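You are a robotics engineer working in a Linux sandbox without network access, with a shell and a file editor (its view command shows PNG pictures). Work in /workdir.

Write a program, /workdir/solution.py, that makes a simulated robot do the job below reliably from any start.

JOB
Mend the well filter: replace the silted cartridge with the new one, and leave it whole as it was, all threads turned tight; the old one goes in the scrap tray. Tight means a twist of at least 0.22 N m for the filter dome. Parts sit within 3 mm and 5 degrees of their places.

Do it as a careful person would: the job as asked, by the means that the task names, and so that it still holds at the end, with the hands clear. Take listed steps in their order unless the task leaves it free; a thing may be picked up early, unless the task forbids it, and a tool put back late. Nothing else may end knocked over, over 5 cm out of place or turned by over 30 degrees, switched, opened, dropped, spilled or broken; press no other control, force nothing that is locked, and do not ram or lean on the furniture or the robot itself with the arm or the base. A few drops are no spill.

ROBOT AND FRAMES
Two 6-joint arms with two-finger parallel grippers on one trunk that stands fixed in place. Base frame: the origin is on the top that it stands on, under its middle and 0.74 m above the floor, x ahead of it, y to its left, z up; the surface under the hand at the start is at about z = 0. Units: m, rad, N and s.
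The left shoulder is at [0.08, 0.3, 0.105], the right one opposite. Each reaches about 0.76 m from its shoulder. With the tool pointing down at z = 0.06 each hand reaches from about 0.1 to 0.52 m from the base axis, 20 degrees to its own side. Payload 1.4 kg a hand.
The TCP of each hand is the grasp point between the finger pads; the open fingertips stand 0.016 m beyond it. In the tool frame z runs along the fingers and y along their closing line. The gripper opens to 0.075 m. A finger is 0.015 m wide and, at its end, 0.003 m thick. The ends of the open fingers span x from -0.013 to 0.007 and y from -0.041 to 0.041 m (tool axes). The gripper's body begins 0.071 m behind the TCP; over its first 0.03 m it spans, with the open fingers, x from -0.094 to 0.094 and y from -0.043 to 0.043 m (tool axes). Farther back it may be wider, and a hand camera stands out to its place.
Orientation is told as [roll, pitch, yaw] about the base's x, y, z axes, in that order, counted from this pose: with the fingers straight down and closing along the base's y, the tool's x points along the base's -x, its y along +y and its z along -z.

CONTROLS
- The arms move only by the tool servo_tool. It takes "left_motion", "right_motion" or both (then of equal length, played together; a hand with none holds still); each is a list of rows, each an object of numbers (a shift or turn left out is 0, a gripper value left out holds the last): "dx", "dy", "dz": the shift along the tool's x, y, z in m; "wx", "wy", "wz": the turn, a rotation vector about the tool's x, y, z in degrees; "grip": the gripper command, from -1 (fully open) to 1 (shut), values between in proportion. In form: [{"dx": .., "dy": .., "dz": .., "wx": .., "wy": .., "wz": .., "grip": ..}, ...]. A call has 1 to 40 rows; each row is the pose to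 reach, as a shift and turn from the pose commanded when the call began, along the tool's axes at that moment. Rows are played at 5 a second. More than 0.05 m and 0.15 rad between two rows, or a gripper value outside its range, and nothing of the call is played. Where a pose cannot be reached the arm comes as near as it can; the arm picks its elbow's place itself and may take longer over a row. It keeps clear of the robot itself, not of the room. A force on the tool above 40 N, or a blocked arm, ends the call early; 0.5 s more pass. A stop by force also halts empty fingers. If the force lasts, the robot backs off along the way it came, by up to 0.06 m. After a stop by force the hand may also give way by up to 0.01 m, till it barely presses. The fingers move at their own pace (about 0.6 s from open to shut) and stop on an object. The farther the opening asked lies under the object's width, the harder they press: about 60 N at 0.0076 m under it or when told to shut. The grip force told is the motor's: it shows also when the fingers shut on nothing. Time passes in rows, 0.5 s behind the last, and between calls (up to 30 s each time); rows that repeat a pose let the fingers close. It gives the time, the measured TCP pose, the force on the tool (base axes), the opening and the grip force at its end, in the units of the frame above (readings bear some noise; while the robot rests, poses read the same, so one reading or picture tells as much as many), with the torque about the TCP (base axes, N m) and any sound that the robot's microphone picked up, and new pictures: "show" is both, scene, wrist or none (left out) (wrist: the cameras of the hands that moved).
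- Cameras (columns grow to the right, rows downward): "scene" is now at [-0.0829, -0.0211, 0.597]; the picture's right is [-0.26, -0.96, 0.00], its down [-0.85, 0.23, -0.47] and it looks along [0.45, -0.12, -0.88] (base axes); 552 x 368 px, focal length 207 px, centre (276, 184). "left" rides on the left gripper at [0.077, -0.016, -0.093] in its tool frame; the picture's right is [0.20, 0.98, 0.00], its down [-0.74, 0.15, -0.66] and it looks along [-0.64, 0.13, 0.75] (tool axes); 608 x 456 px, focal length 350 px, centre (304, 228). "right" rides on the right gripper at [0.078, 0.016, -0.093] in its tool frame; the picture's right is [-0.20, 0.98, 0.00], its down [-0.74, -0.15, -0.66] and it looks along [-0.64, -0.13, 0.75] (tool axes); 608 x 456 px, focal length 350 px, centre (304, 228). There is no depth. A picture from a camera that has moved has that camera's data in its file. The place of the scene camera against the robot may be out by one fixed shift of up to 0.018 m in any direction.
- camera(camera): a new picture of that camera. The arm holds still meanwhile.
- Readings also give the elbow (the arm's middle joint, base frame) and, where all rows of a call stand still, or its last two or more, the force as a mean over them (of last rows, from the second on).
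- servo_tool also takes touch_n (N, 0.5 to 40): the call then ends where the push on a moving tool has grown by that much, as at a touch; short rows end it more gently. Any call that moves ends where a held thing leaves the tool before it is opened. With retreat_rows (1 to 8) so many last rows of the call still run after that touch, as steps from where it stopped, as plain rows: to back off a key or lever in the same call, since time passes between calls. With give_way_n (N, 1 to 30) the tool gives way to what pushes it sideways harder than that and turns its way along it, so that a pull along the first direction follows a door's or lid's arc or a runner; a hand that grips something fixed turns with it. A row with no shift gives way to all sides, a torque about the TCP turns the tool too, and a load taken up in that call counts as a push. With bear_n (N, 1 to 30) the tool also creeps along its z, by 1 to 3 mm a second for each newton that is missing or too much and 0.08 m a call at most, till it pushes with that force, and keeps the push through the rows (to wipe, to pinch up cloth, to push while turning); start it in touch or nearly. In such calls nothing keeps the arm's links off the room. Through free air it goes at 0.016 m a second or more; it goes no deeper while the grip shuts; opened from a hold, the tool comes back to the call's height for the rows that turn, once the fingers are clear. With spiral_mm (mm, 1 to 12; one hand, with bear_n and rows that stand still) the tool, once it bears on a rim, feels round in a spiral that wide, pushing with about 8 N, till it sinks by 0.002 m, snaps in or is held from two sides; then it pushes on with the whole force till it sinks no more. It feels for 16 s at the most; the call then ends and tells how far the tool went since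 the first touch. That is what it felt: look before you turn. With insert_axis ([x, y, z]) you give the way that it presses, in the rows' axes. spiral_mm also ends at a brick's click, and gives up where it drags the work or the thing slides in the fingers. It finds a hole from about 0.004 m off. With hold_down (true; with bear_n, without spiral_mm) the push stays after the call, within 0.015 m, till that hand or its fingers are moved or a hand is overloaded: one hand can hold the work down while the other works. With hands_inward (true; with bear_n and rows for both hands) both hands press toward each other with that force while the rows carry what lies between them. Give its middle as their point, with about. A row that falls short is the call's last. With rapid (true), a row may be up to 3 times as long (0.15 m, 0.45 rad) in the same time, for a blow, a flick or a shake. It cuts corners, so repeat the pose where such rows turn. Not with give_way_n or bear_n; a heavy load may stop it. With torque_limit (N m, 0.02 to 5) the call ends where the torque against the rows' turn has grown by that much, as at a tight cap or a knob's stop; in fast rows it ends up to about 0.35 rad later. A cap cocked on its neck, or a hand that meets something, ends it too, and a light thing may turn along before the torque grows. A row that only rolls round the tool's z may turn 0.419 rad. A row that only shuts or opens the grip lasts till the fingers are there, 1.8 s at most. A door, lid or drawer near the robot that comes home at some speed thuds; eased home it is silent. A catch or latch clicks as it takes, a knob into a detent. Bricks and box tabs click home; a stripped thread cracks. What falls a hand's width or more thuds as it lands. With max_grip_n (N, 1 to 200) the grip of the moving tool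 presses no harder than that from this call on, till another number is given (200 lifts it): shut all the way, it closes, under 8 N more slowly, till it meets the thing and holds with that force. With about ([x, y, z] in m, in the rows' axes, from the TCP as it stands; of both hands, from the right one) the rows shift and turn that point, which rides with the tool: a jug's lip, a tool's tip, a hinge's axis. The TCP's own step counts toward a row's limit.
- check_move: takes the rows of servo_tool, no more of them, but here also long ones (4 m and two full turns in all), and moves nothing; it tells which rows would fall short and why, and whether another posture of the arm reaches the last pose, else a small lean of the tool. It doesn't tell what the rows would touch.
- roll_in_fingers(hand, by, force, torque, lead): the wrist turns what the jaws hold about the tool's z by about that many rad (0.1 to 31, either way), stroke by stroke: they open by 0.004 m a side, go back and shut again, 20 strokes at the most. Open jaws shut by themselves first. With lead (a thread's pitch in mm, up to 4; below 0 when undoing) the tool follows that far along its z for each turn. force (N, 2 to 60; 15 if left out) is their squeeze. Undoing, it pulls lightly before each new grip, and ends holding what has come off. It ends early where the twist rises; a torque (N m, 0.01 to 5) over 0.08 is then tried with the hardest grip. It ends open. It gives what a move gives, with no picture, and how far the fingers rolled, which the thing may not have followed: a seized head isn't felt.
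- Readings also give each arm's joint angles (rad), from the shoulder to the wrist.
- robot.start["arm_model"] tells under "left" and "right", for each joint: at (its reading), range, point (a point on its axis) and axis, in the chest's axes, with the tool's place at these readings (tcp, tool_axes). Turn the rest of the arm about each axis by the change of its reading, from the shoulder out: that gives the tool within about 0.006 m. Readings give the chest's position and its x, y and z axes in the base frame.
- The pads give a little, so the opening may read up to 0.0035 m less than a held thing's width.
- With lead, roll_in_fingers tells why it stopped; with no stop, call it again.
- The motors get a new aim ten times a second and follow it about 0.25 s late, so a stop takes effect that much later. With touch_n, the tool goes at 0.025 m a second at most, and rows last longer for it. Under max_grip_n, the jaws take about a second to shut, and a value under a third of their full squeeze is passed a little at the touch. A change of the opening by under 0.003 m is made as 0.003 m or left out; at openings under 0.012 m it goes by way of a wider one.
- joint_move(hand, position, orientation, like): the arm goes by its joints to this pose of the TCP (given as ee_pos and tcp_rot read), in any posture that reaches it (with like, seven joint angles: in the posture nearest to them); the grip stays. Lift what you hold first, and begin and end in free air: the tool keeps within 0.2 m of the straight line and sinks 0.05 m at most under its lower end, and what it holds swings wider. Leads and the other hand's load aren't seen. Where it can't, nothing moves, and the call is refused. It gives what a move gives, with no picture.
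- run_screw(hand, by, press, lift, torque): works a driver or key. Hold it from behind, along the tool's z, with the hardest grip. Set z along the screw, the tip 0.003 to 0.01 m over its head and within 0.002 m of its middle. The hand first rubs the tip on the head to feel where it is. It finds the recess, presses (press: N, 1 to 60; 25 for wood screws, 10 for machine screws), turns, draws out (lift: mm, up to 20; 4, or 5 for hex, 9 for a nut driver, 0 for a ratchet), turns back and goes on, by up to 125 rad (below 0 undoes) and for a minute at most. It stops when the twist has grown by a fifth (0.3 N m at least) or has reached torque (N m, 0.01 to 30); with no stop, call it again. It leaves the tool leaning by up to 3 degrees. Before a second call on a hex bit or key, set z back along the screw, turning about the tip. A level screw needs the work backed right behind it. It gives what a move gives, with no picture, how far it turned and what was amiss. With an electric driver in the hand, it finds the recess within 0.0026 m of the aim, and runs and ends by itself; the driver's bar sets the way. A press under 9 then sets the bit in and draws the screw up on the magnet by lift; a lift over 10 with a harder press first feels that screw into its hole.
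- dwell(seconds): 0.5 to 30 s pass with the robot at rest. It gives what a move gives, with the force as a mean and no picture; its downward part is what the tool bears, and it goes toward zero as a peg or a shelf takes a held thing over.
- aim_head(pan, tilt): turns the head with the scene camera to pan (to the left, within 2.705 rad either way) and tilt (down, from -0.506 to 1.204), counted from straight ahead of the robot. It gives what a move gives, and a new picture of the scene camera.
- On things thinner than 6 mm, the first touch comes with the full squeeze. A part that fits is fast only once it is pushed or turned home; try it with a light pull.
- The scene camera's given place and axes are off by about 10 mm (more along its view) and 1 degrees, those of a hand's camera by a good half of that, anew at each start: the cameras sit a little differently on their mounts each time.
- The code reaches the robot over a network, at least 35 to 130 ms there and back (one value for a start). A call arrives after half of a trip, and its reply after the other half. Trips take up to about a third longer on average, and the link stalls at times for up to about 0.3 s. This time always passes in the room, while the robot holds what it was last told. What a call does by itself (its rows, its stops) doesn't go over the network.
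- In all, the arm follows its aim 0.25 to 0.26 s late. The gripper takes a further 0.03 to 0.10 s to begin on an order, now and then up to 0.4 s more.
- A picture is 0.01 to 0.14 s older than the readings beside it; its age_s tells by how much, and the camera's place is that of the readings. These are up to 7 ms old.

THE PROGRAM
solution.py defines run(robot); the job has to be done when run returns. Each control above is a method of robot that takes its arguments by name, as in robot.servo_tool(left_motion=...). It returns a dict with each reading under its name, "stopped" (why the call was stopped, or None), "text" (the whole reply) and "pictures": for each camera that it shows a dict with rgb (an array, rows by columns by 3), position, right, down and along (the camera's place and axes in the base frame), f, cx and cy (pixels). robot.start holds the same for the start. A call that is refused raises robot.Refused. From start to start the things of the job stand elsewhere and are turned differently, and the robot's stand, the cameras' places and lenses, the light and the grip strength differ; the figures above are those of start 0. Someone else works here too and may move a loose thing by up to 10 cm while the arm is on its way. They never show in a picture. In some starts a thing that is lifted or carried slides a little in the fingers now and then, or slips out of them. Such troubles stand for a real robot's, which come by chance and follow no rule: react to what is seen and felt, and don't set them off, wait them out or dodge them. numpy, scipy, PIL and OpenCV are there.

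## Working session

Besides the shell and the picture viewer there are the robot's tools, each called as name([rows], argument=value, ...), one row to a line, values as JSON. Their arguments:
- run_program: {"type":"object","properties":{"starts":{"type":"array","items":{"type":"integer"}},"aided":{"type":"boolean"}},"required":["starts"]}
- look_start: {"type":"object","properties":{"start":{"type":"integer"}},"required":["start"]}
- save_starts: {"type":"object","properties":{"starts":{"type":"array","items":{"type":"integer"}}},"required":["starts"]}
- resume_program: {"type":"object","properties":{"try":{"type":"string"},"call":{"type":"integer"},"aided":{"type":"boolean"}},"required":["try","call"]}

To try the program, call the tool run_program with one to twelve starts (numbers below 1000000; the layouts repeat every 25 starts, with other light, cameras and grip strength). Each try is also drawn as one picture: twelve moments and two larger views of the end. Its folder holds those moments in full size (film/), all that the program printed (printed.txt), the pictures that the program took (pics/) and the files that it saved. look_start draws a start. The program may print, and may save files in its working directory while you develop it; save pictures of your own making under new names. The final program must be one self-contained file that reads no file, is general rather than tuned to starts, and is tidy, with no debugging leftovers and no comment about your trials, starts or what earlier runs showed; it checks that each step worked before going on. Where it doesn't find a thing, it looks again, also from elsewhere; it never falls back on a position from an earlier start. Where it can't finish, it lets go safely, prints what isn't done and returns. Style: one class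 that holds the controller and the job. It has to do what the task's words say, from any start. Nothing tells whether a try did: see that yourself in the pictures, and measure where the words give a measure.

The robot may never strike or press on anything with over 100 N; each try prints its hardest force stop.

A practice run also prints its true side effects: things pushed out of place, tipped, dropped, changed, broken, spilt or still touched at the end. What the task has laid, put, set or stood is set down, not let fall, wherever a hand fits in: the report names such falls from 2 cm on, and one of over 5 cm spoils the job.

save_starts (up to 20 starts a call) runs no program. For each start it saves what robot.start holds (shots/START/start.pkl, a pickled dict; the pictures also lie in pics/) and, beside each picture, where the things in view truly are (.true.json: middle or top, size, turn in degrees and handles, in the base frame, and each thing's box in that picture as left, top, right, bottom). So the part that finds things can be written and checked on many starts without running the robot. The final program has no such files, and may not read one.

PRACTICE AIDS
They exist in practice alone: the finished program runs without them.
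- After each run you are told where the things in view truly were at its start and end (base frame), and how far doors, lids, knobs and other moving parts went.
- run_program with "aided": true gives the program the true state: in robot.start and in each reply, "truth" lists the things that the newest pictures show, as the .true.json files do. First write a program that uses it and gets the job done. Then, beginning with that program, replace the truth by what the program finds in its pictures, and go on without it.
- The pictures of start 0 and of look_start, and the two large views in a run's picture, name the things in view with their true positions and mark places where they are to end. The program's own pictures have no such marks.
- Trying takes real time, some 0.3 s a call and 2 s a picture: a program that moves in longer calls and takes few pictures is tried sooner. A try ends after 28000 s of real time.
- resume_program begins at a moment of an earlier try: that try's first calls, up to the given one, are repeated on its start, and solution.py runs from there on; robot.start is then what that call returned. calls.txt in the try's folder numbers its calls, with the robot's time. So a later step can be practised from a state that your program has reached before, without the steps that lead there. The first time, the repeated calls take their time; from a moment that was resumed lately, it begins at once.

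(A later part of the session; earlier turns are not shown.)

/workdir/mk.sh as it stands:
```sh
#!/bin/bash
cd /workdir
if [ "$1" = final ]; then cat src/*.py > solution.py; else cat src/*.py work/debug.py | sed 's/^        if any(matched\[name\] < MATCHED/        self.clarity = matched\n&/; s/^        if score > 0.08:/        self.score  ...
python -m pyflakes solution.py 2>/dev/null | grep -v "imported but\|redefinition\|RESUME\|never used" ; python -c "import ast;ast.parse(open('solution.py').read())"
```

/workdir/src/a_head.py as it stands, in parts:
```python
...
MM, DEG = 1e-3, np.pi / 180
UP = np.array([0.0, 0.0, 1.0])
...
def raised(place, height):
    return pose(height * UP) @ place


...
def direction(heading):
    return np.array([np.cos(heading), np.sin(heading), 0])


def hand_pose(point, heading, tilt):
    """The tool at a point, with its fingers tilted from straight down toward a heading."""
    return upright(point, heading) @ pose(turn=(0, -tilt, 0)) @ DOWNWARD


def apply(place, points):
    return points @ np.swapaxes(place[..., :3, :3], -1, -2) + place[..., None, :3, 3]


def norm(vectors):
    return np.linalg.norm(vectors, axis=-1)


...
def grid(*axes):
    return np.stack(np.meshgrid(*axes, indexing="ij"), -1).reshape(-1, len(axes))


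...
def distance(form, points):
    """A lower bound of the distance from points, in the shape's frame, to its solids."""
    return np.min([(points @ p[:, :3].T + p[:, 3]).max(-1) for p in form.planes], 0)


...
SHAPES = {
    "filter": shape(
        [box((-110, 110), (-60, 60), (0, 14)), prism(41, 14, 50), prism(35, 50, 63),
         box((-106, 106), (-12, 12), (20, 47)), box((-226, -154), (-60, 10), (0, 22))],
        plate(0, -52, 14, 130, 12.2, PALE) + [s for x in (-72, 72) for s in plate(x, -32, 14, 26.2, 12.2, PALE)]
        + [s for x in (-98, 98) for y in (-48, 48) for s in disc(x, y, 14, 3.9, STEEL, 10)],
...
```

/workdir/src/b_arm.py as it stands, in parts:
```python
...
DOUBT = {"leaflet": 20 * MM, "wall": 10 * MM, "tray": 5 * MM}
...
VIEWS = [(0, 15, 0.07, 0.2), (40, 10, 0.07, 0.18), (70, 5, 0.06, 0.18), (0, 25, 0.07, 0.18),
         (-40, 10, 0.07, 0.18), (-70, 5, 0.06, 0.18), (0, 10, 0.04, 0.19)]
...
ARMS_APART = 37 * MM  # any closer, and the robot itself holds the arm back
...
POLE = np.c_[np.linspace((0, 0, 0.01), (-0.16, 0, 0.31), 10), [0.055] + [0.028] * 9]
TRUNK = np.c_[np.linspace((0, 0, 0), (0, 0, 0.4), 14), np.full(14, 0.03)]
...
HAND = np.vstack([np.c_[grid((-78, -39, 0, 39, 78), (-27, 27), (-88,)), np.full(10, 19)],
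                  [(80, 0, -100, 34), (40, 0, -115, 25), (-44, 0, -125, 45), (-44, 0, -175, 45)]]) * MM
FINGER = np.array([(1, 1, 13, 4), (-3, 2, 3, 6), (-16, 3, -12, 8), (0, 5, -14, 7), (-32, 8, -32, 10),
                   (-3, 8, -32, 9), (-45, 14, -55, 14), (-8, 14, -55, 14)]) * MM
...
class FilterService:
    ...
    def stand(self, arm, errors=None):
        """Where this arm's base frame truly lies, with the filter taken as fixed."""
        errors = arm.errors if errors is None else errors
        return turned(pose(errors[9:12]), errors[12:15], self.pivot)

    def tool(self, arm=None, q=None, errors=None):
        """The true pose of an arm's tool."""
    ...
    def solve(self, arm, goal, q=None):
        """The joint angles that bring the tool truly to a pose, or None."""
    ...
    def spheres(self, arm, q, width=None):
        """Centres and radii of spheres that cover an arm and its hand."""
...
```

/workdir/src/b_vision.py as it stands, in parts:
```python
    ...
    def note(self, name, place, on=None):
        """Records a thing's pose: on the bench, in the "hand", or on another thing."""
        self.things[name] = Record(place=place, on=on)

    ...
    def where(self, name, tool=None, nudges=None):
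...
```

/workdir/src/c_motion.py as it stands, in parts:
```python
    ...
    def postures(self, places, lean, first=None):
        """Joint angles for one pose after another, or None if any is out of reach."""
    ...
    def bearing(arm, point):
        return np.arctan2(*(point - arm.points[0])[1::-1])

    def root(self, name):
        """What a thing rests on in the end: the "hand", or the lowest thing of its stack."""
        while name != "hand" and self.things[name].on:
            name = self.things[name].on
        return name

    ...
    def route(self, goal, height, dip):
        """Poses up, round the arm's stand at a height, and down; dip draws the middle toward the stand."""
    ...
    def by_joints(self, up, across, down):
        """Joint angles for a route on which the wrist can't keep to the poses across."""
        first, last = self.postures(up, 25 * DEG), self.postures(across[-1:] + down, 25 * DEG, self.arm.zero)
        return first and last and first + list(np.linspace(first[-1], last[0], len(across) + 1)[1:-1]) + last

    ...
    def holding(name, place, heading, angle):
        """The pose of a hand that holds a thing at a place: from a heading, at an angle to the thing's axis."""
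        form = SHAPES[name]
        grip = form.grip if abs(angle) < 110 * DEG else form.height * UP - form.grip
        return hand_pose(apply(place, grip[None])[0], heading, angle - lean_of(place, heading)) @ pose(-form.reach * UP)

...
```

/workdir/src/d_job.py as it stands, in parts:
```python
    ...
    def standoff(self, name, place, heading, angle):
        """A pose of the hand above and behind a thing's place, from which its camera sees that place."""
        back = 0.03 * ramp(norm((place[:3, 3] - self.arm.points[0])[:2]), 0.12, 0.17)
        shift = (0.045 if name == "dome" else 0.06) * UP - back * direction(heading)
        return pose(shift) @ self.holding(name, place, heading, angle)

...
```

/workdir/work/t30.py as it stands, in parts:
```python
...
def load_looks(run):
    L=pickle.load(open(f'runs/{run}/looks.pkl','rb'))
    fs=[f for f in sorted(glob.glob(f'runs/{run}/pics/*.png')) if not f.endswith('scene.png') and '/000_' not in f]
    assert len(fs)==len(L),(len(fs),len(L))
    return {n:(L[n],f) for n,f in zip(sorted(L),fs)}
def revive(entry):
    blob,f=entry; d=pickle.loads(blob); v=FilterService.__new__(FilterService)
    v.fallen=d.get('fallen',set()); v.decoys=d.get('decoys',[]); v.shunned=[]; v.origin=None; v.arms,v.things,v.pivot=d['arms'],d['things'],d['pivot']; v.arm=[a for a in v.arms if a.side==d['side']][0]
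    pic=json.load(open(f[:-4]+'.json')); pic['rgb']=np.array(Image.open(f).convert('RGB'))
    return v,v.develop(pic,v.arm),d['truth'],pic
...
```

```bash
cd /workdir; sed -n 301,580p src/d_job.py; cat work/debug.py
```

```text
            if self.not_red(shot) > 0.08:
                raise RuntimeError("the tray isn't where it was")
        self.lower(name, target, heading)
        if self.height(name, target) > 0.02:
            self.slide(raised(self.tool(), 0.02))
            raise RuntimeError(f"something lies where the {name} was to stand")
        self.let_go(name, target, on)

    def insert(self, name, target):
        """Sets the held part into its seat; where it catches on a rim, it feels round for the way in."""
        heading = self.bring(name, target)[0]
        for _ in range(3):
            self.lower(name, target, heading)
            if self.height(name, target) > 2.5 * MM:
                self.bear(spiral_mm=7)
            if self.height(name, target) < 2.5 * MM:
                return self.let_go(name, target, "filter")
            self.slide(raised(self.tool(), self.headroom(name, target) - self.height(name, target)), 0.012)
            self.find_in_hand(self.look(), name)
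        raise RuntimeError(f"the {name} doesn't go into its seat")

    def roll_out(self, name):
        """Draws a lying part away from what hems it in, cradled under the tips of the half open fingers."""
        place, middle = self.where(name), self.middle(name)
        shift = max(np.outer([0.04, -0.04], place[:3, 1]), key=lambda side: self.room(name, middle[None] + side)[0])
        self.use(self.nearest_arm(name))
        heading = align(yaw_of(place), self.bearing(self.arm, middle))
        self.play([self.arm.q] * 3, grip=0.1)
        self.go(hand_pose(middle + (SHAPES[name].radius + 0.03) * UP, heading, 5 * DEG))
        self.bear(10)
        self.glide(pose(shift) @ self.tool(), 3 * MM, bear_n=8)
        self.note(name, pose(shift) @ place)
        self.glide(raised(self.tool(), 0.025))
        self.free_hand()
        self.track_down(name)

    def carry(self, name, put, target):
        """Takes a thing to a target, by way of the bench if one grip won't do."""
        for _ in range(4):
            place = self.where(name)
            if self.grips(name, place, target):
                break
            if abs(place[2, 2]) < 0.1 and not self.grips(name, place, place):
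                self.roll_out(name)
            else:
                halfway = self.halfway(name)
                self.take(name, halfway)
                self.park(name, halfway)
        self.take(name, target)
        put(name, target)

    @staticmethod
    def persist(action, tries, remedy=lambda: None):
        """Does an action; after a mishap it applies a remedy and begins anew."""
        for _ in range(tries - 1):
            try:
                return action()
            except RuntimeError as mishap:
                print(f"Trying again, because {mishap}.")
            remedy()
        return action()

    def move(self, name, put, destination):
        """Takes a thing to its destination, unless a fall has already left it as it should be."""
        def attempt():
            if name in self.fallen and self.root(name) != "filter":
                self.track_down(name)
            if self.things[name].on != "tray" and not (name == "fallen dome" and is_upright(self.where(name))):
                self.carry(name, put, destination())

        self.persist(attempt, 6, lambda: self.recover(name))

    def recover(self, name):
        """Empties the hand after a mishap, and takes the thing to have fallen."""
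        self.persist(self.free_hand, 3)
        self.retire()
        if name != "dome":
            self.fallen.add(name)
        elif self.things[name].on is None:
            self.right_the_dome()

    def right_the_dome(self):
        """Stands the dome up if it has toppled. Till then it counts as another thing, one held round its waist."""
        name = "fallen dome"
        self.things[name] = self.things.pop("dome")
        self.fallen.add(name)
        self.move(name, self.park, lambda: self.parking(name))
        self.things["dome"] = self.things.pop(name)
        self.find_rib(self.look())

    def free_hand(self):
        """Sets down what the hand still holds, at best where on the bench it came from, and draws the hand back."""
        name, origin, self.origin = self.load(), self.origin, None
        if name:
            self.park(name, self.parking(name) if origin is None else origin)
        else:
            self.squeeze(0)
            self.glide(raised(self.tool(), np.clip(0.2 - self.tool()[2, 3], 0, 0.03)), lean=25 * DEG)

    # ------------------------------------------------------------ the thread

    def rib_pose(self, heading, rise=0.0):
        return hand_pose(self.pivot + (self.where("dome")[2, 3] + SHAPES["dome"].grip[2] + rise) * UP, heading, 0)

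    def reach_rib(self):
        """Brings the nearer hand over the dome and looks at it; returns the arm's bearing."""
        self.use(self.nearest_arm("filter"))
        bearing = self.bearing(self.arm, self.pivot)
        self.go(self.rib_pose(bearing, 0.025))
        self.spot("dome")
        return bearing

    def roll_to(self, heading, rise):
        """Turns the hand about the filter's axis, a little above the rib's place."""
        bearing = self.bearing(self.arm, self.pivot)
        now = bearing + wrap(yaw_of(self.tool()) - bearing)
        headings = np.linspace(now, heading, int(abs(heading - now) / 0.12) + 2)
        self.follow([self.rib_pose(each, rise) for each in headings])

    def grip_rib(self, sense):
        """Grips the dome's rib at the start of a stroke; returns the hand's heading."""
        for _ in range(3):
            heading = align(yaw_of(self.where("dome")), self.bearing(self.arm, self.pivot) - sense * 15 * DEG)
            self.roll_to(heading, 10 * MM)
            if self.spot("dome"):
                heading = align(yaw_of(self.where("dome")), heading)
                self.settle(self.rib_pose(heading), tolerance=1.2 * MM)
                self.squeeze(SQUEEZE["dome"])
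                if self.holds("dome"):
                    return heading
                self.leave_rib()
        raise RuntimeError("the dome's rib couldn't be gripped")

    def leave_rib(self):
        self.squeeze(0)
        self.glide(raised(self.tool(), 10 * MM))

    def twist(self, heading, angle, step=0.12, pull=0.0, **options):
        """Turns the gripped dome along its thread; returns how far it went."""
        start, shares = self.where("dome")[2, 3], np.linspace(0, angle, int(abs(angle) / step) + 2)[1:]
        rises = np.clip(start + shares * LEAD, SEATS["dome"], THREAD_START) - start + pull
        self.follow([self.rib_pose(heading + share, rise) for share, rise in zip(shares, rises)], **options)
        angle = angle / 2 + wrap(yaw_of(self.tool()) - heading - angle / 2)
        height = np.clip(start + angle * LEAD, SEATS["dome"], THREAD_START)
        self.set_on("dome", upright(self.pivot + height * UP, heading + angle), "filter")
        return angle

    def comes_off(self):
        """Tries the held dome with a light pull, and with a turn backward in case its thread has caught again."""
        start = self.tool()
        self.glide(turned(raised(start, 6 * MM), 15 * DEG * UP, self.pivot), 1.5 * MM)
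        return self.tool()[2, 3] - start[2, 3] > 3.5 * MM

    def screw_off(self, angle):
        """Undoes the dome by at least an angle, pulling it off the thread's end, till its rib points along the arm."""
        bearing, stopped = self.reach_rib(), False
        for _ in range(20):
            heading = self.grip_rib(1)
            last = bearing - heading > angle + 0.3
            stroke = max(bearing - heading, 0.1) if last else bearing + np.pi / 2 - heading
            angle -= self.twist(heading, stroke, pull=(4 if stopped else 1.5) * MM, torque_limit=0.8)
            stopped = self.reply["stopped"]
            self.leave_rib()
            if last and not stopped:
                return
        raise RuntimeError("the dome doesn't come off its thread")

    def screw_on(self):
        """Turns the dome down its thread till it binds; tells whether it is home and tight there."""
        bearing = self.reach_rib()
        for _ in range(20):
            heading, bound = self.grip_rib(-1), False
            heading += self.twist(heading, bearing - np.pi / 2 - heading, pull=-1.5 * MM, torque_limit=0.25)
            if self.reply["stopped"]:
                while not bound and heading > bearing - 105 * DEG:
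                    heading += self.twist(heading, -3 * DEG, 1 * DEG)
                    home = self.where("dome")[2, 3] < SEATS["dome"] + 2.5 * MM
                    bound = self.reply[self.arm.side + "_moment"][2] > (TIGHT if home else TIGHT / 2)
            self.leave_rib()
            if bound:
                return home
        return False

    # ------------------------------------------------------------ the job

    def survey_the_bench(self):
        for attempt in range(2):
            if attempt:
                for self.arm in self.arms:
                    self.back_off()
            shots = [self.overlook(pan) for pan in (-0.6, 0.6, 0)]
            self.find_leaflet(shots)
            if self.find_filter(shots):
                break
        else:
            raise RuntimeError("the filter is nowhere to be seen")
        self.arm = self.nearest_arm("filter")
        self.calibrate()
        self.find("tray", "new cartridge")

    def unscrew_the_dome(self):
        self.screw_off(THREAD_ANGLE)

    def set_the_dome_aside(self):
        self.move("dome", self.park, lambda: self.parking("dome"))

    def set_the_screen_aside(self):
        self.set_on("screen", self.seat("screen"), "filter")
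        self.set_on("bung", self.seat("bung"), "screen")
        self.move("screen", self.park, lambda: self.parking("screen"))

    def take_out_the_old_cartridge(self):
        """Scraps it at once, unless it falls where no hand gets at it before the other parts are gone."""
        self.set_on("old cartridge", self.seat("old cartridge"), "filter")
        try:
            self.scrap_the_old_cartridge()
        except RuntimeError:
            if self.things["old cartridge"].on:
                raise
            self.free_hand()

    def scrap_the_old_cartridge(self):
        if self.things["old cartridge"].on != "tray":
            self.move("old cartridge", self.park, self.scrap_place)

    def fit_the_new_cartridge(self):
        self.move("new cartridge", self.insert, lambda: self.seat("new cartridge"))

    def refit_the_screen(self):
        self.move("screen", self.insert, lambda: self.seat("screen"))

    def refit_the_bung(self):
        """The bung rides on the screen; it needs putting back only if a fall has parted the two."""
        if "bung" not in self.things:
            self.set_on("bung", self.seat("bung"), "screen")
            if not self.examine("bung"):
                self.fallen.add("bung")
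                self.find("bung")
                self.move("bung", self.insert, lambda: self.seat("bung"))

    def refit_the_dome(self):
        self.move("dome", self.insert, lambda: self.seat("dome"))

    def tighten_the_dome(self):
        for attempt in range(3):
            if attempt:
                self.screw_off((THREAD_START - self.where("dome")[2, 3]) / LEAD + np.pi)
            if self.screw_on():
                return
        raise RuntimeError("the dome doesn't come home tight")

    def work(self):
        steps = [self.survey_the_bench, self.unscrew_the_dome, self.set_the_dome_aside, self.set_the_screen_aside,
                 self.take_out_the_old_cartridge, self.fit_the_new_cartridge, self.refit_the_screen,
                 self.refit_the_bung, self.refit_the_dome, self.tighten_the_dome, self.scrap_the_old_cartridge]
        try:
            while steps:
                steps[0]()
                steps.pop(0)
        except (RuntimeError, self.robot.Refused) as trouble:
            print(f"Stopped, because {trouble}. Not done:", ", ".join(s.__name__.replace("_", " ") for s in steps))
        if "filter" in self.things:
            self.withdraw()

    def withdraw(self):
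        """Ends with the hand empty and clear; a load with no place to go is set down where it is."""
        with suppress(RuntimeError, self.robot.Refused):
            self.free_hand()
        with suppress(RuntimeError, self.robot.Refused):
            name = self.load()
            if name:
                while self.bear(15) > 0.02:
                    pass
                self.set_on(name, self.where(name))
                self.free_hand()
            self.retire()


def run(robot):
    FilterService(robot).work()


# ======================================================== development hooks
import pickle, time, traceback, os
np.set_printoptions(suppress=True, linewidth=200, precision=1)
_TN={'dome':('filter dome',.0485),'fallen dome':('filter dome',.0485),'screen':('wire screen',.0305),'bung':('sealing bung',.017),'old cartridge':('silted cartridge',.035),'new cartridge':('new cartridge',.035),'tray':('scrap tray',.0175)}
_D=Record(n=0,truth={},T0=None,log=open('log.txt','w'),t0=time.time(),k=0,moves=[],looks={})
def _say(*a): print(_D.n,*a,file=_D.log,flush=True)
def _true(v,name):
    t=_D.truth.get(_TN.get(name,('',))[0])
    if not t or _D.T0 is None or 'filter' not in v.things: return None
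    W=v.where('filter')@np.linalg.inv(_D.T0)
    return apply(W,np.array([t['centre']]))[0],t.get('tilt'),t['yaw']*DEG+yaw_of(W)
def _err(v,name):
    t=_true(v,name)
    if t is None or name not in v.things: return ''
    P=v.where(name); c=apply(P,np.array([[0,0,_TN[name][1]]]))[0]
    return f"err{(c-t[0])*1e3} tilt {np.degrees(np.arccos(min(1,P[2,2]))):.1f}/{t[1]}"+(f" dyaw {wrap(yaw_of(P)-t[2],np.pi)/DEG:.0f} true {wrap(t[2]-yaw_of(v.where('filter')))/DEG:.0f}" if name in('dome','tray') else '')
def _wrap(name,fn):
    old=getattr(FilterService,name); f=lambda self,*a,**k:fn(old,self,*a,**k); f.__name__=name; setattr(FilterService,name,f)
def _call(old,v,control,**k):
    _D.n+=1; q0,aim0=v.arm.q,v.arm.aim; r=old(v,control,**k)
    for t in r.get('truth',[]):
        if 'centre' in t:
            o=_D.truth.get(t['name']); _D.truth[t['name']]=t
    if control=='servo_tool':
        _D.moves.append((v.arm.side,_D.n,q0,aim0,v.arm.q,k)); h=v.arm.side; T=v.tool(); held=v.stack('hand')
        extra=[l for l in r['text'].split('\n') if not l.startswith(('clock','left_','right_','chest','head pan','left joints','right joints','stops so'))]
        tr=''.join(f" <{n[:4]} {_err(v,n)}>" for n in held if _true(v,n) and n!='bung' and _TN[n][0] in [t['name'] for t in r.get('truth',[])])
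        _say(f"  t={r['clock']:.0f} {h[0]} n={len(k[h+'_motion'])}",*[f"{a}={b}" for a,b in k.items() if not a.endswith(('motion','axis'))],(T[:3,3]-v.pivot)*1e3,f"yaw {yaw_of(T)/DEG:.0f} tilt {np.degrees(np.arccos(min(1,-T[2,2]))):.1f}",'F',np.round(r[h+'_ft_force']).astype(int),'Mz',r[h+'_moment'][2],'w',r[h+'_grip_width'],tr,*[e[:190] for e in extra if e.strip()])
    return r
_wrap('call',_call)
def _look(old,v):
    _D.n+=1; _D.looks[_D.n]=pickle.dumps(dict(arms=v.arms,side=v.arm.side,things=v.things,pivot=v.pivot,fallen=v.fallen,decoys=v.decoys,truth={n:_true(v,n) for n in _TN})); return old(v)
_wrap('look',_look)
def _fit(old,v,shot,spreads,*a,**k):
    before={n:v.where(n) for n in spreads if n in v.things}; T=v.tool()
    ok=old(v,shot,spreads,*a,**k); name=next(iter(spreads))
    _say('  fit',ok,{n[:6]:round(float(c),2) for n,c in getattr(v,'clarity',{}).items()},'tool',gap(T,v.tool())[0]*1e3,'moved',(gap(before[name],v.where(name))[0]*1e3 if name in before else ''),_err(v,name))
    im=(255*(shot.rgb/255.)**0.8).astype(np.uint8); view=np.linalg.inv(v.camera(shot))
    B=[(n,view@v.where(n)) for n in v.things]+[('finger',view@v.tool(shot.arm)@f) for f in v.fingers(shot.arm)]
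    for n,p in B:
        seen,px,_=[x[0] for x in v.project(shot,SHAPES[n],p[None])]
        for u in px[v.in_sight(shot,seen,px,B)]: cv2.circle(im,u.round().astype(int),1 if n==name else 0,(0,255,0) if ok else (255,0,255),-1)
    cv2.imwrite(f'fit{_D.n:04d}.jpg',im[...,::-1]); return ok
_wrap('fit',_fit)
def _search(old,v,shot,name,*a,**k):
    P,s=old(v,shot,name,*a,**k); _say('  search',name,round(np.degrees(np.arccos(min(1,P[2,2])))),'hand' if shot.arm else 'scene',round(float(s),2),(P[:3,3]-v.pivot)*1e3,round(yaw_of(P)/DEG)); return P,s
_wrap('search',_search)
def _fmt(x):
    if isinstance(x,np.ndarray) and x.shape==(4,4): return f"@{x[:3,3]*1e3}"
    if isinstance(x,Record): return getattr(x,'side','shot')
    if isinstance(x,(float,np.floating)): return f"{x:.3f}"
    if isinstance(x,(list,tuple)): return '('+' '.join(map(_fmt,x))+')'
    return str(x)
def _trace(name,show_in=True):
    def fn(old,v,*a,**k):
        if show_in: _say(name.upper(),*map(_fmt,a),f"[{time.time()-_D.t0:.0f}s]")
        r=old(v,*a,**k)
        if r is not None and r is not True: _say(name,'->',_fmt(r))
        return r
    if hasattr(FilterService,name): _wrap(name,fn)
for _n in 'calibrate back_off retire find take park scrap insert bring lower grasp lift let_go free_hand screw_on screw_off scrap_place track_down halfway roll_out recover right_the_dome'.split(): _trace(_n)
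for _n in 'plan parking travel twist bear not_red comes_off'.split(): _trace(_n,False)
def _fih(old,v,shot,name):
    b=v.things[name].place; e0=_err(v,name); old(v,shot,name); s=getattr(v,'score',0); a=v.things[name].place; g=pose(SHAPES[name].grip)
    _say('  inhand',name,round(float(s),2),'slid',gap(b@g,a@g)[0]*1e3,f"{gap(b,a)[1][1]/DEG:.1f}",'was',e0,'now',_err(v,name)); return s
_wrap('find_in_hand',_fih)
def _study(old,v,shot,name):
    ok=old(v,shot,name); P=v.where(name)
    _say('  study',name,ok,getattr(v,'scores',''),(v.middle(name)-v.pivot)*1e3,'axis',P[:3,2]*10,_err(v,name))
    im=(255*(shot.rgb/255.)**0.8).astype(np.uint8)
    for u in v.project(shot,SHAPES[name],(np.linalg.inv(v.camera(shot))@P)[None])[1][0]:
        if abs(u).max()<3000: cv2.circle(im,u.round().astype(int),1,(0,255,0) if ok else (255,0,255),-1)
    cv2.imwrite(f'study{_D.n:04d}.jpg',im[...,::-1]); return ok
_wrap('study',_study)
def _step(name):
    def fn(old,v,*a,**k):
        d={k:x for k,x in vars(v).items() if k!='robot' and k not in _STEPS}; d['reply']={k:x for k,x in d['reply'].items() if k!='pictures'}; d['overviews']=d['overviews'][-1:]
        pickle.dump((d,_D.n,_D.T0,_D.truth),open(f'state_{name}.pkl','wb')); _say('=====',name); return old(v,*a,**k)
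    _wrap(name,fn)
_STEPS='survey_the_bench unscrew_the_dome set_the_dome_aside set_the_screen_aside take_out_the_old_cartridge fit_the_new_cartridge refit_the_screen refit_the_bung refit_the_dome tighten_the_dome'.split()
for _n in _STEPS: _step(_n)
def run(robot):
    try:
        if 'RESUME' in globals():
            d,_D.n,_D.T0,_D.truth=pickle.load(open(f'/workdir/runs/{RESUME[0]}/state_{RESUME[1]}.pkl','rb'))
            v=FilterService.__new__(FilterService); v.fallen,v.decoys,v.shunned,v.origin=set(),[],[],None; vars(v).update(d); v.robot=robot
            for a in v.arms: vars(a).setdefault('shunned',[])
            for n in _STEPS[:_STEPS.index(RESUME[1])]: setattr(v,n,lambda:None)
            if 'LOOK' in globals():
                d=pickle.loads(pickle.load(open(f'/workdir/runs/{RESUME[0]}/looks.pkl','rb'))[LOOK]); _D.n=LOOK-1
                v.arms,v.things=d['arms'],d['things']; v.arm=[a for a in v.arms if a.side==d['side']][0]; v.fallen=set(d.get('fallen',()))|set(FALLEN)
                for a in v.arms: vars(a).setdefault('shunned',[])
                def first(): _say('=====',RESUME[1]); eval(FIRST,globals(),dict(v=v))
                first.__name__=RESUME[1]; setattr(v,RESUME[1],first)
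        else:
            v=FilterService(robot)
            for t in robot.start.get('truth',[]):
                if 'centre' in t: _D.truth[t['name']]=t
            if 'filter dome' in _D.truth: t=_D.truth['filter dome']; _D.T0=upright([*t['centre'][:2],0],_D.truth.get('wire screen',t)['yaw']*DEG)
        if 'LAST' in globals():
            for n in _STEPS[_STEPS.index(LAST)+1:]: setattr(v,n,lambda:None)
        v.work()
    except Exception:
        _say(traceback.format_exc()); print(traceback.format_exc()[-700:])
    pickle.dump(_D.looks,open('looks.pkl','wb')); pickle.dump(_D.moves,open('moves.pkl','wb'))
    print('calls',_D.n,'real',round(time.time()-_D.t0))
```

```bash
cd /workdir; cat lq.sh; for r in 185 187 181; do echo "=== $r"; cat runs/061_start$r/printed.txt | head -20; grep -n "RECOVER\|RIGHT_THE\|=====" runs/061_start$r/log.txt | head -20; done
```

```text
#!/bin/bash
# lq.sh run from to: log lines by call number, without the servo lines unless they carry a message
awk -v a=$2 -v b=$3 '$1>=a && $1<=b' /workdir/runs/$1/log.txt | sed 's/  */ /g; s/\[ /[/g; s/ \]/]/g; s/ \[[0-9]*s\]//; s/(.* hand): the force on the tool//; s/old cartridge/old/g; s/new cartridge/new/g' | grep -v "^[0-9]* t=.* w [0-9.]* *\(<[^>]*> *\)*$" | grep -v "search .* hand 0.0\|bear -> \|LOWER\|bring ->\|PARK\|INSERT\|LIFT" | cut -c1-${4:-150}
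=== 185
Trying again, because the dome slipped out of the fingers.
Trying again, because there is no clear way for the arm.
Trying again, because there is no clear way for the arm.
Trying again, because there is no clear way for the arm.
Trying again, because there is no clear way for the arm.
Trying again, because there is no clear way for the arm.
Stopped, because there is no clear way for the arm. Not done: set the dome aside, <lambda>, <lambda>, <lambda>, <lambda>, <lambda>, <lambda>, <lambda>, scrap the old cartridge
calls 177 real 890
2:0 ===== survey_the_bench
36:21 ===== unscrew_the_dome
120:88 ===== set_the_dome_aside
148:106 RECOVER dome [368s]
154:109 RIGHT_THE_DOME [378s]
226:144 RECOVER fallen dome [655s]
243:150 RECOVER fallen dome [704s]
260:156 RECOVER fallen dome [753s]
277:162 RECOVER fallen dome [799s]
294:168 RECOVER fallen dome [843s]
=== 187
Trying again, because the dome slipped out of the fingers.
Trying again, because the hand's camera doesn't make out the filter.
Trying again, because the hand's camera doesn't make out the filter.
Trying again, because the hand's camera doesn't make out the filter.
Trying again, because the hand's camera doesn't make out the filter.
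Trying again, because the hand's camera doesn't make out the filter.
Stopped, because the hand's camera doesn't make out the filter. Not done: set the dome aside, <lambda>, <lambda>, <lambda>, <lambda>, <lambda>, <lambda>, <lambda>, scrap the old cartridge
calls 161 real 1402
2:0 ===== survey_the_bench
37:21 ===== unscrew_the_dome
115:82 ===== set_the_dome_aside
143:100 RECOVER dome [397s]
149:103 RIGHT_THE_DOME [406s]
177:112 RECOVER fallen dome [545s]
207:121 RECOVER fallen dome [759s]
237:130 RECOVER fallen dome [924s]
267:139 RECOVER fallen dome [1051s]
297:148 RECOVER fallen dome [1185s]
=== 181
Trying again, because the dome slipped out of the fingers.
Trying again, because there is no clear way for the arm.
Trying again, because there is no clear way for the arm.
Trying again, because there is no clear way for the arm.
Trying again, because there is no clear way for the arm.
Trying again, because there is no clear way for the arm.
Stopped, because there is no clear way for the arm. Not done: set the dome aside, <lambda>, <lambda>, <lambda>, <lambda>, <lambda>, <lambda>, <lambda>, scrap the old cartridge
calls 225 real 1841
2:0 ===== survey_the_bench
37:21 ===== unscrew_the_dome
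116:83 ===== set_the_dome_aside
143:100 RECOVER dome [369s]
149:103 RIGHT_THE_DOME [375s]
200:124 RECOVER fallen dome [710s]
241:142 RECOVER fallen dome [936s]
282:160 RECOVER fallen dome [1130s]
336:186 RECOVER fallen dome [1446s]
377:204 RECOVER fallen dome [1631s]
```

```bash
cd /workdir; ./lq.sh 061_start185 106 150 170; echo; ./lq.sh 061_start187 100 121 170
```

```text
106 t=207 r n=13 [-67.4 211.6 213.7] yaw 61 tilt 18.9 F [4 6 4] Mz 0.07 w 0.075 <dome err[-151.2 67.1 126.9] tilt 1.2/95 dyaw 81 true 25> heard: thud
106 RECOVER dome
106 FREE_HAND
108 RETIRE
109 RIGHT_THE_DOME
109 TRACK_DOWN fallen dome
111 search fallen dome 0 hand 0.17 [58.1 121.9 0.] 0
111 search fallen dome 0 hand 0.17 [58.1 121.9 0.] 0
111 search fallen dome 95 hand 0.43 [90.1 123.6 42.2] 147
111 study fallen dome False [0.01, 0.12, 0.18] [51.6 159.5 38.] axis [-8.3 5.5 -0.9] err[-51.2 25. -0.] tilt 95.0/95
113 search fallen dome 0 hand 0.24 [66.1 97.9 0.] 0
113 search fallen dome 0 hand 0.19 [59.1 85.9 0.] 0
113 search fallen dome 95 hand 0.26 [81.4 93.1 42.2] -171
113 study fallen dome False [0.01, 0.07, 0.1] [29.4 83.2 38.] axis [-9.8 -1.5 -0.9] err[-73.4 -51.7 -0.] tilt 95.0/95
115 search fallen dome 0 hand 0.2 [49.1 154.9 0.] 0
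115 search fallen dome 0 hand 0.2 [49.1 154.9 0.] 0
115 search fallen dome 95 hand 0.38 [54.9 186.6 42.2] -86
115 study fallen dome False [0.0, 0.11, 0.19] [51.2 140.7 38.] axis [1. -9.9 -0.9] err[-51.1 5.4 -0.] tilt 95.0/95
115 FIND fallen dome
116 search fallen dome 0 scene 0.06 [44.7 52.5 0.] 0
116 search fallen dome 95 scene 0.32 [14.4 22.2 42.2] 71
118 search fallen dome 0 hand 0.38 [145.8 148.5 0.] 0
118 search fallen dome 95 hand 0.65 [130.4 177.5 42.2] -121
118 study fallen dome True [0.1, 0.23, 0.55] [102.2 132.5 38.] axis [-4.8 -8.7 -0.9] err[-0.3 -2.7 -0.] tilt 95.0/95
119 search new 0 scene 0.3 [99.8 60.5 0.] 0
119 parking -> @[232. 3.8 0.]
119 HALFWAY fallen dome
120 search new 0 scene 0.31 [99.8 60.5 0.] 0
120 parking -> @[232. 3.8 0.]
120 halfway -> @[273.4 -20.1 42.2]
120 TAKE fallen dome @[273.4 -20.1 42.2]
120 plan -> (right -1.571 1.071)
122 search fallen dome 0 hand 0.44 [109.2 150.5 0.] 0
122 search fallen dome 95 hand 0.73 [127.9 179.1 42.2] -120
122 study fallen dome True [0.57, 0.18, 0.55] [102.2 133.7 38.] axis [-4.9 -8.7 -0.9] err[-0.3 -1.5 -0.] tilt 95.0/95
123 GRASP fallen dome @[401.1 -80.8 37.4]
132 BRING fallen dome @[273.4 -20.1 42.2]
133 inhand fallen dome 0.23 slid [0. 0. 0.] 0.0 was err[-2.9 -4.6 13.4] tilt 94.8/94 now err[-2.9 -4.6 13.4] tilt 94.8/94
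135 inhand fallen dome 0.23 slid [0. 0. 0.] 0.0 was err[-5.8 5. 12.5] tilt 95.5/95 now err[-5.8 5. 12.5] tilt 95.5/95
138 t=297 r n=5 touch_n=10 [-76.4 213.3 49.8] yaw -30 tilt 4.7 F [-2 -5 2] Mz -0.01 w 0.0672 <fall err[-6.2 5.3 13.2] tilt 94.5/95> stopped in row 4  changed by as much a
139 LET_GO fallen dome @[273.4 -20.1 42.2] None
144 search fallen dome 0 hand 0.38 [-45.2 201.3 0.] 0
144 search fallen dome 95 hand 0.4 [-94.5 216.6 42.2] 130
144 study fallen dome True [0.61, 0.16, 0.18] [-63.9 208. 38.] axis [-8.6 5. -0.9] err[-0.8 1.1 1.] tilt 95.0/94
144 TAKE fallen dome @[232. 3.8 0.]
144 plan -> (right -0.873 -0.523)
144 travel -> False
144 travel -> False
144 RECOVER fallen dome
144 FREE_HAND
146 RETIRE
147 TRACK_DOWN fallen dome
149 search fallen dome 0 hand 0.21 [-100.9 271. 0.] 0
149 search fallen dome 95 hand 0.78 [-24.3 184.8 42.2] 148
149 study fallen dome True [0.51, 0.05, 0.51] [-64.6 207. 38.] axis [-8.6 5.1 -0.9] err[-1.5 0.1 1.] tilt 95.0/94
150 search new 0 scene 0.19 [77.7 -81.5 0.] 0
150 parking -> @[232. 3.8 0.]
150 TAKE fallen dome @[232. 3.8 0.]
150 plan -> (right -0.873 -0.538)
150 travel -> False
150 travel -> False
150 RECOVER fallen dome
150 FREE_HAND

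100 t=209 r n=13 [-73.2 211.8 212.5] yaw 72 tilt 20.2 F [2 7 5] Mz 0.08 w 0.075 <dome err[-92.3 -22.9 126.8] tilt 0.2/95 dyaw -62 true 179> heard: thud
100 RECOVER dome
100 FREE_HAND
102 RETIRE
103 RIGHT_THE_DOME
103 TRACK_DOWN fallen dome
105 search fallen dome 0 hand 0.44 [19. 218.1 0.] 0
105 fit False {'filter': 0.68, 'fallen': 0.48} tool [0. 0. 0.] moved [0. 0. 0.] err[-6.3 -9. 10.5] tilt 0.0/95
105 search fallen dome 0 hand 0.44 [19. 218.1 0.] 0
105 search fallen dome 95 hand 0.84 [-7.3 199. 42.2] 41
105 study fallen dome True [0.02, 0.22, 0.53] [27.3 227.4 38.] axis [7.6 6.5 -0.9] err[2.3 0.7 -0.] tilt 95.0/95
106 search new 0 scene 0.11 [317.3 -169. 0.] 0
106 parking -> @[167.4 20.9 0.]
106 TAKE fallen dome @[167.4 20.9 0.]
106 plan -> (left 0.873 0.707)
106 RETIRE
107 CALIBRATE
107 BACK_OFF
110 fit True {'finger': 1.0} tool [0. -0. 0.] moved 
110 search filter 0 hand 0.35 [3.8 -27.5 0.] -45
110 fit True {'filter': 0.82} tool [3.9 -26.3 -10.9] moved [0. 0. 0.] 
112 fit True {'filter': 0.83} tool [1.9 -1.2 2.2] moved [0. 0. 0.] 
112 travel -> False
112 travel -> False
112 travel -> False
112 travel -> False
112 travel -> False
112 RECOVER fallen dome
112 FREE_HAND
114 RETIRE
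114 travel -> False
114 travel -> False
114 travel -> False
114 travel -> False
114 travel -> False
114 BACK_OFF -1.352
115 travel -> False
115 travel -> False
116 TRACK_DOWN fallen dome
116 CALIBRATE
116 BACK_OFF
119 fit True {'finger': 0.97} tool [0. -0.1 -0.] moved 
119 search filter 0 hand 0.52 [1.3 -1.3 0.] -44
119 fit True {'filter': 0.79} tool [-0.1 -0.3 -0.4] moved [0. 0. 0.] 
121 fit True {'filter': 0.83} tool [1.4 -0.9 0.6] moved [0. 0. 0.] 
121 travel -> False
121 travel -> False
121 travel -> False
121 travel -> False
121 travel -> False
121 RECOVER fallen dome
121 FREE_HAND
```

```bash
cd /workdir; cat work/t112.py; sed -n 1,60p work/t30.py
```

```text
exec(open('work/t30.py').read())
L=load_looks('046_start102'); v,shot,truth,pic=revive(L[129])
print({n:v.where(n)[:3,3].round(3).tolist() for n in v.things if v.things[n].on is None},v.arm.side,[ (a.rest/DEG).round(0) for a in v.arms])
name='screen'; target=upright([0.0977,0.1304,0])
held=v.things[name]; v.note(name,target); ang=np.arctan2(-held.place[0, 2], -held.place[2, 2]); m,heading=v.approach(v.arm,name,target,ang); print(m,heading/DEG,ang/DEG,v.approach(v.arm,name,target,20*DEG)); v.things[name]=held
goal=raised(v.setting(name,target,heading),v.headroom(name,target))
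floor=max(v.tool()[2,3],goal[2,3]); print(floor,goal[2,3])
for rise,dip in grid([0,0.02,0.04],[0,0.06,0.13]):
    up,ac,dn=v.route(goal,floor+rise,dip); T=v.postures(up+ac+dn,25*DEG); 
    if T is None: print(rise,dip,None); continue
    print(rise,dip,[round(v.clearance(v.arm,q)*1e3) for q in T])
exec(open('work/dev.py').read())
from PIL import Image
def load_looks(run):
    L=pickle.load(open(f'runs/{run}/looks.pkl','rb'))
    fs=[f for f in sorted(glob.glob(f'runs/{run}/pics/*.png')) if not f.endswith('scene.png') and '/000_' not in f]
    assert len(fs)==len(L),(len(fs),len(L))
    return {n:(L[n],f) for n,f in zip(sorted(L),fs)}
def revive(entry):
    blob,f=entry; d=pickle.loads(blob); v=FilterService.__new__(FilterService)
    v.fallen=d.get('fallen',set()); v.decoys=d.get('decoys',[]); v.shunned=[]; v.origin=None; v.arms,v.things,v.pivot=d['arms'],d['things'],d['pivot']; v.arm=[a for a in v.arms if a.side==d['side']][0]
    pic=json.load(open(f[:-4]+'.json')); pic['rgb']=np.array(Image.open(f).convert('RGB'))
    return v,v.develop(pic,v.arm),d['truth'],pic
def state(run,step):
    d,*_=pickle.load(open(f'runs/{run}/state_{step}.pkl','rb')); v=FilterService.__new__(FilterService); v.fallen=set(); v.decoys=[]; v.shunned=[]; v.origin=None; vars(v).update(d); return v
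```

```bash
cd /workdir; head -30 work/dev.py; cat > work/t120.py <<'E'
exec(open('work/t30.py').read())
def parts(v,arm,q):
    out={}
    centres, radii = (values[1:] for values in v.spheres(arm, q))
    own = len(centres) - len(HAND) - 2 * len(FINGER)
    h=centres[:,2]-radii; out['floor']=min(h.min()+15*MM,h[:own+len(HAND)].min()-5*MM)
    for name in v.things:
        if v.root(name)!='hand':
            out[name]=(distance(SHAPES[name],apply(np.linalg.inv(v.where(name)),centres))-radii).min()-DOUBT.get(name,0)
    for other in v.arms:
        balls, sizes = v.spheres(other, q if other is arm else other.rest)
        balls = np.c_[balls[:2], sizes[:2]] if other is arm else np.c_[balls, sizes + ARMS_APART]
        balls = np.vstack([balls, np.r_[apply(v.stand(other), other.points)[0], 0.05], POLE, TRUNK])
        first = own if other is arm else 0
        out['self' if other is arm else 'other']=(norm(centres[first:, None] - balls[:, :3]) - radii[first:, None] - balls[:, 3]).min()-8*MM
    k=min(out,key=out.get); return f"{k[:5]}{out[k]*1e3:.0f}"
def why(v,goal):
    floor=max(v.tool()[2,3],goal[2,3])
    for rise,dip in grid([0,0.04,0.1],[0,0.13]):
        up,ac,dn=v.route(goal,floor+rise,dip); T=v.postures(up+ac+dn,25*DEG) or v.by_joints(up,ac,dn)
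        print(rise,dip,len(up),len(dn),None if T is None else ' '.join(parts(v,v.arm,q) for q in T[len(up)-1:]))
if __name__=='__main__':
    L=load_looks('061_start185'); v,shot,truth,pic=revive(L[149]); v.note('fallen dome',v.where('fallen dome'))
    for a in v.arms: vars(a).setdefault('shunned',[])
    print({n:v.where(n)[:3,3].round(3).tolist() for n in v.things if v.things[n].on is None})
    why(v,v.standoff('fallen dome',v.where('fallen dome'),-0.538,-0.873))
    L=load_looks('061_start187'); v,shot,truth,pic=revive(L[112]); arm=v.arm
    print({n:v.where(n)[:3,3].round(3).tolist() for n in v.things if v.things[n].on is None}, parts(v,arm,arm.q))
    beyond = max(norm(v.pivot - arm.points[0]) - 0.47, 0); print(beyond)
    for swing, tilt, back, height in VIEWS[2:5]:
        heading = v.bearing(arm, v.pivot) + swing * DEG / (1 + beyond / 0.05)
        point = v.pivot + height * UP - (back + 1.5 * beyond) * direction(heading)
        print('view',swing); why(v,hand_pose(point, heading, tilt * DEG + 2.5 * beyond))
E
./mk.sh final; python work/t120.py | cut -c1-260
```

```text
import pickle,json,glob,time,sys,os
src=''.join(open(f).read() for f in sorted(glob.glob('/workdir/src/*.py')))
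exec(compile(src,'src','exec'))
np.set_printoptions(suppress=True,linewidth=170,precision=3)
def shot_start(s):
    st=pickle.load(open(f'shots/{s}/start.pkl','rb'))
    T={t['name']:t for f in glob.glob(f'shots/{s}/pics/*.true.json') for t in json.load(open(f))['things']}
    return st,T
def mosaic(ims,cols,f='work/a.png',sc=1):
    h=max(i.shape[0] for i in ims); w=max(i.shape[1] for i in ims)
    ims=[cv2.copyMakeBorder(i,0,h-i.shape[0],0,w-i.shape[1],cv2.BORDER_CONSTANT) for i in ims]
    ims=ims+[0*ims[0]]*(-len(ims)%cols); M=np.vstack([np.hstack(ims[i:i+cols]) for i in range(0,len(ims),cols)])[...,::-1]
    cv2.imwrite(f,cv2.resize(M,None,fx=sc,fy=sc,interpolation=cv2.INTER_AREA))
def draw(v,shot,name,place,im,col=(255,0,0),sc=1):
    _,px,_=v.project(shot,SHAPES[name],(np.linalg.inv(v.camera(shot))@place)[None])
    for p in px[0]:
        if abs(p).max()<3000: cv2.circle(im,((p+0.5)*sc-0.5).round().astype(int),0 if sc==1 else 1,col,-1)
FIXED=np.array([1e-5]*6)
def replay(n):
    """service, log entries and true camera poses (board frame) of a multi-view run"""
    h,O,yaw,L,ps=pickle.load(open(f'work/ba_{n}.pkl','rb')); s=int(n.split('start')[1]) if 'start' in n else 0
    st,_=shot_start(s%25); v=FilterService(Record(start=st)); v.arm=[a for a in v.arms if a.side==h][0]
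    v.frame=np.linalg.inv(upright(O,yaw)); v.note('filter',np.eye(4))
    C=[v.frame@framed(c,R.T) for c,R in ps]
    v.arm.mount=np.linalg.inv(v.reading(L[0],h))@framed(L[0]['pictures'][h]['position'],[L[0]['pictures'][h][a] for a in('right','down','along')])
    return v,L,C
def zoom(v,shot,rgb,names,centre,half=110,sc=4):
    view=np.linalg.inv(v.camera(shot)); m=v.pixels(shot,apply(view,np.array([centre]))[0]); o=m-half
    im=cv2.warpAffine(rgb,np.array([[sc,0,-o[0]*sc],[0,sc,-o[1]*sc]]),(2*half*sc,)*2,flags=cv2.INTER_CUBIC); im=(255*(im/255.)**0.7).astype(np.uint8)
    B=[(n,view@v.where(n)) for n in v.things]+[('finger',view@v.tool(shot.arm)@f) for f in v.fingers(shot.arm)]
{'leaflet': [0.567, -0.013, 0.0], 'filter': [0.302, -0.208, 0.0], 'wall': [0.302, -0.208, 0.0], 'new cartridge': [0.399, -0.15, 0.0], 'tray': [0.451, -0.429, 0.0], 'fallen dome': [0.28, -0.024, 0.042]}
0.0 0.0 1 3 None
0.0 0.13 1 3 None
0.04 0.0 3 5 None
0.04 0.13 3 5 None
0.1 0.0 6 8 None
0.1 0.13 6 8 None
{'leaflet': [0.602, -0.192, 0.0], 'filter': [0.239, -0.191, 0.0], 'wall': [0.239, -0.191, 0.0], 'tray': [0.531, -0.454, 0.0], 'new cartridge': [0.407, -0.341, 0.0], 'fallen dome': [0.23, 0.005, 0.042]} self1
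0.05638649536248552
view 70
0.0 0.0 1 1 self1 self-5 self-11 self-12 self-12 self-12
0.0 0.13 1 1 self1 self-5 self-3 self5 self12 self16 self19 self18 self17 self17 self15 self8 self-1 self-17 self-31 self-29 self-26 self-12 self-12
0.04 0.0 3 3 self0 self-5 self-12 self-19 self-19 self-20 self-15 self-12
0.04 0.13 3 3 self0 self-5 self-3 self5 self13 self17 self19 self17 self17 self16 self16 self8 self0 self-15 self-28 self-29 self-28 self-19 self-20 self-15 self-12
0.1 0.0 6 6 None
0.1 0.13 6 6 None
view 0
0.0 0.0 1 1 self1 self11 self23 self35 self48 self61 self75 self75
0.0 0.13 1 1 self1 self2 self13 self26 self30 self30 self33 self37 self41 self44 self45 self45 self45 self47 self51 self59 self70 self75 self75
0.04 0.0 3 3 self0 self10 self22 self35 self48 self62 self75 self75 self76 self75
0.04 0.13 3 3 self0 self1 self13 self27 self30 self29 self32 self37 self41 self43 self44 self44 self45 self46 self50 self58 self70 self75 self75 self76 self75
0.1 0.0 6 6 self0 self10 self22 self35 self49 self62 self75 self76 self75 self76 self75 self76 self75
0.1 0.13 6 6 self0 self5 self17 self29 self29 self30 self33 self37 self41 self43 self44 self44 self45 self46 self50 self58 self70 self75 self76 self75 self76 self75 self76 self75
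view -40
0.0 0.0 1 1 self1 self14 self29 self44 self60 self76 falle86 falle89 falle83 falle76 falle77 falle76
0.0 0.13 1 1 self1 self6 self21 self36 self39 self41 self45 self50 self55 self58 self61 self66 self72 self79 falle82 falle80 falle77 falle77 falle76
0.04 0.0 3 3 self0 self14 self29 self44 self60 self76 self93 floor103 floor103 floor103 floor103 falle103 falle90 falle76
0.04 0.13 3 3 self0 self6 self21 self37 self39 self40 self45 self50 self55 self58 self62 self66 self72 self79 self88 self101 floor105 floor103 falle103 falle90 falle76
0.1 0.0 6 6 self0 self14 self28 self43 self59 self75 self91 self103 floor106 floor105 floor105 floor105 floor104 floor104 floor103 falle93 falle76
0.1 0.13 6 6 self0 self9 self25 self39 self38 self40 self46 self52 self55 self57 self60 self64 self69 self77 self86 self97 floor105 floor105 floor105 floor104 floor104 floor103 falle93 falle76
```

```bash
cd /workdir; cat > work/t121.py <<'E'
__name__='x'
exec(open('work/t120.py').read())
L=load_looks('061_start185'); v,shot,truth,pic=revive(L[149]); a=v.arm
P=v.where('fallen dome'); H=v.holding('fallen dome',P,-0.538,-0.873); S=v.standoff('fallen dome',P,-0.538,-0.873)
print(a.limits/DEG)
for g in (H,raised(H,0.02),raised(H,0.04),raised(H,0.06),S):
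    q=v.solve(a,g,a.zero); print(None if q is None else q/DEG)
E
python work/t121.py; ./lq.sh 061_start181 103 145 170 | grep -v "search"
```

```text
[[-148.  -88.   45.  -88.    2. -118.]
 [ 173.  118.  175.   88.  178.  118.]]
[ 76.406  25.955  97.211  74.121 129.54  112.314]
[ 76.401  24.673  94.331  78.276 129.541 112.307]
[ 76.395  23.693  91.075  82.506 129.543 112.3  ]
[ 76.39   23.029  87.418  86.821 129.545 112.293]
[ 80.924  26.46   82.843  91.777 128.078 118.02 ]
103 RIGHT_THE_DOME
103 TRACK_DOWN fallen dome
105 study fallen dome False [0.02, 0.05, 0.11] [-15.6 -88. 38.] axis [0.1 -10. -0.9] err[-196.8 531.9 4.] tilt 95.0/87
107 study fallen dome False [0.02, 0.1, 0.18] [-8.6 -70.8 38.] axis [-1.6 -9.8 -0.9] err[-189.9 549.1 4.] tilt 95.0/87
109 study fallen dome False [-0.0, 0.02, 0.03] [-46.2 -298.9 38.] axis [9.8 -2. -0.9] err[-227. 321.4 4.] tilt 95.0/87
109 FIND fallen dome
114 study fallen dome False [0.18, 0.06, 0.19] [274.9 22.5 38.] axis [-4.6 -8.8 -0.9] err[93.4 642.5 4.] tilt 95.0/87
116 study fallen dome False [0.12, 0.09, 0.14] [264. 31. 38.] axis [-7.4 -6.7 -0.9] err[82.3 651.1 4.] tilt 95.0/87
118 study fallen dome False [0.13, 0.07, 0.21] [267.7 29. 38.] axis [-6.8 -7.3 -0.9] err[86.1 649. 4.] tilt 95.0/87
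118 FIND fallen dome
119 FIND fallen dome
122 study fallen dome True [0.21, 0.18, 0.5] [182.4 -630.2 38.] axis [9.5 3.1 -0.9] err[1.7 -9.6 4.] tilt 95.0/87
123 parking -> @[276. -409.5 0.]
123 ROLL_OUT fallen dome
124 travel -> False
124 travel -> False
124 RECOVER fallen dome
124 FREE_HAND
126 RETIRE
127 TRACK_DOWN fallen dome
127 FIND fallen dome
132 study fallen dome False [0.15, 0.05, 0.16] [276.4 20.5 38.] axis [-4.5 -8.9 -0.9] err[94.9 640.5 4.] tilt 95.0/87
134 study fallen dome False [0.09, 0.05, 0.15] [291.1 15. 38.] axis [0.2 -10. -0.9] err[109.9 634.9 4.] tilt 95.0/87
136 study fallen dome False [0.1, 0.04, 0.22] [265.6 30.3 38.] axis [-6.9 -7.2 -0.9] err[84. 650.3 4.] tilt 95.0/87
136 FIND fallen dome
137 FIND fallen dome
140 study fallen dome True [0.21, 0.12, 0.47] [107.6 -660.7 38.] axis [-8.6 -5. -0.9] err[-74.1 -40.6 4.] tilt 95.0/87
141 parking -> @[276. -409.5 0.]
141 ROLL_OUT fallen dome
142 travel -> False
142 travel -> False
142 RECOVER fallen dome
142 FREE_HAND
144 RETIRE
145 TRACK_DOWN fallen dome
145 FIND fallen dome
```

```bash
cd /workdir; cp -r src work/src_061; cat work/ed.py; awk 'length>120{print FILENAME": "FNR": "length}' src/*.py
```

```text
def sub(f,a,b,n=1):
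    s=open(f).read(); assert s.count(a)>=1,(f,a); assert n!=1 or s.count(a)==1,(f,a,s.count(a)); open(f,'w').write(s.replace(a,b))
A,B,V,C,D='src/a_head.py','src/b_arm.py','src/b_vision.py','src/c_motion.py','src/d_job.py'
def cut(f,a,b,new):
    s=open(f).read(); i=s.index(a); j=s.index(b,i); open(f,'w').write(s[:i]+new+s[j:])
src/a_head.py: 293: 123
src/c_motion.py: 61: 121
```

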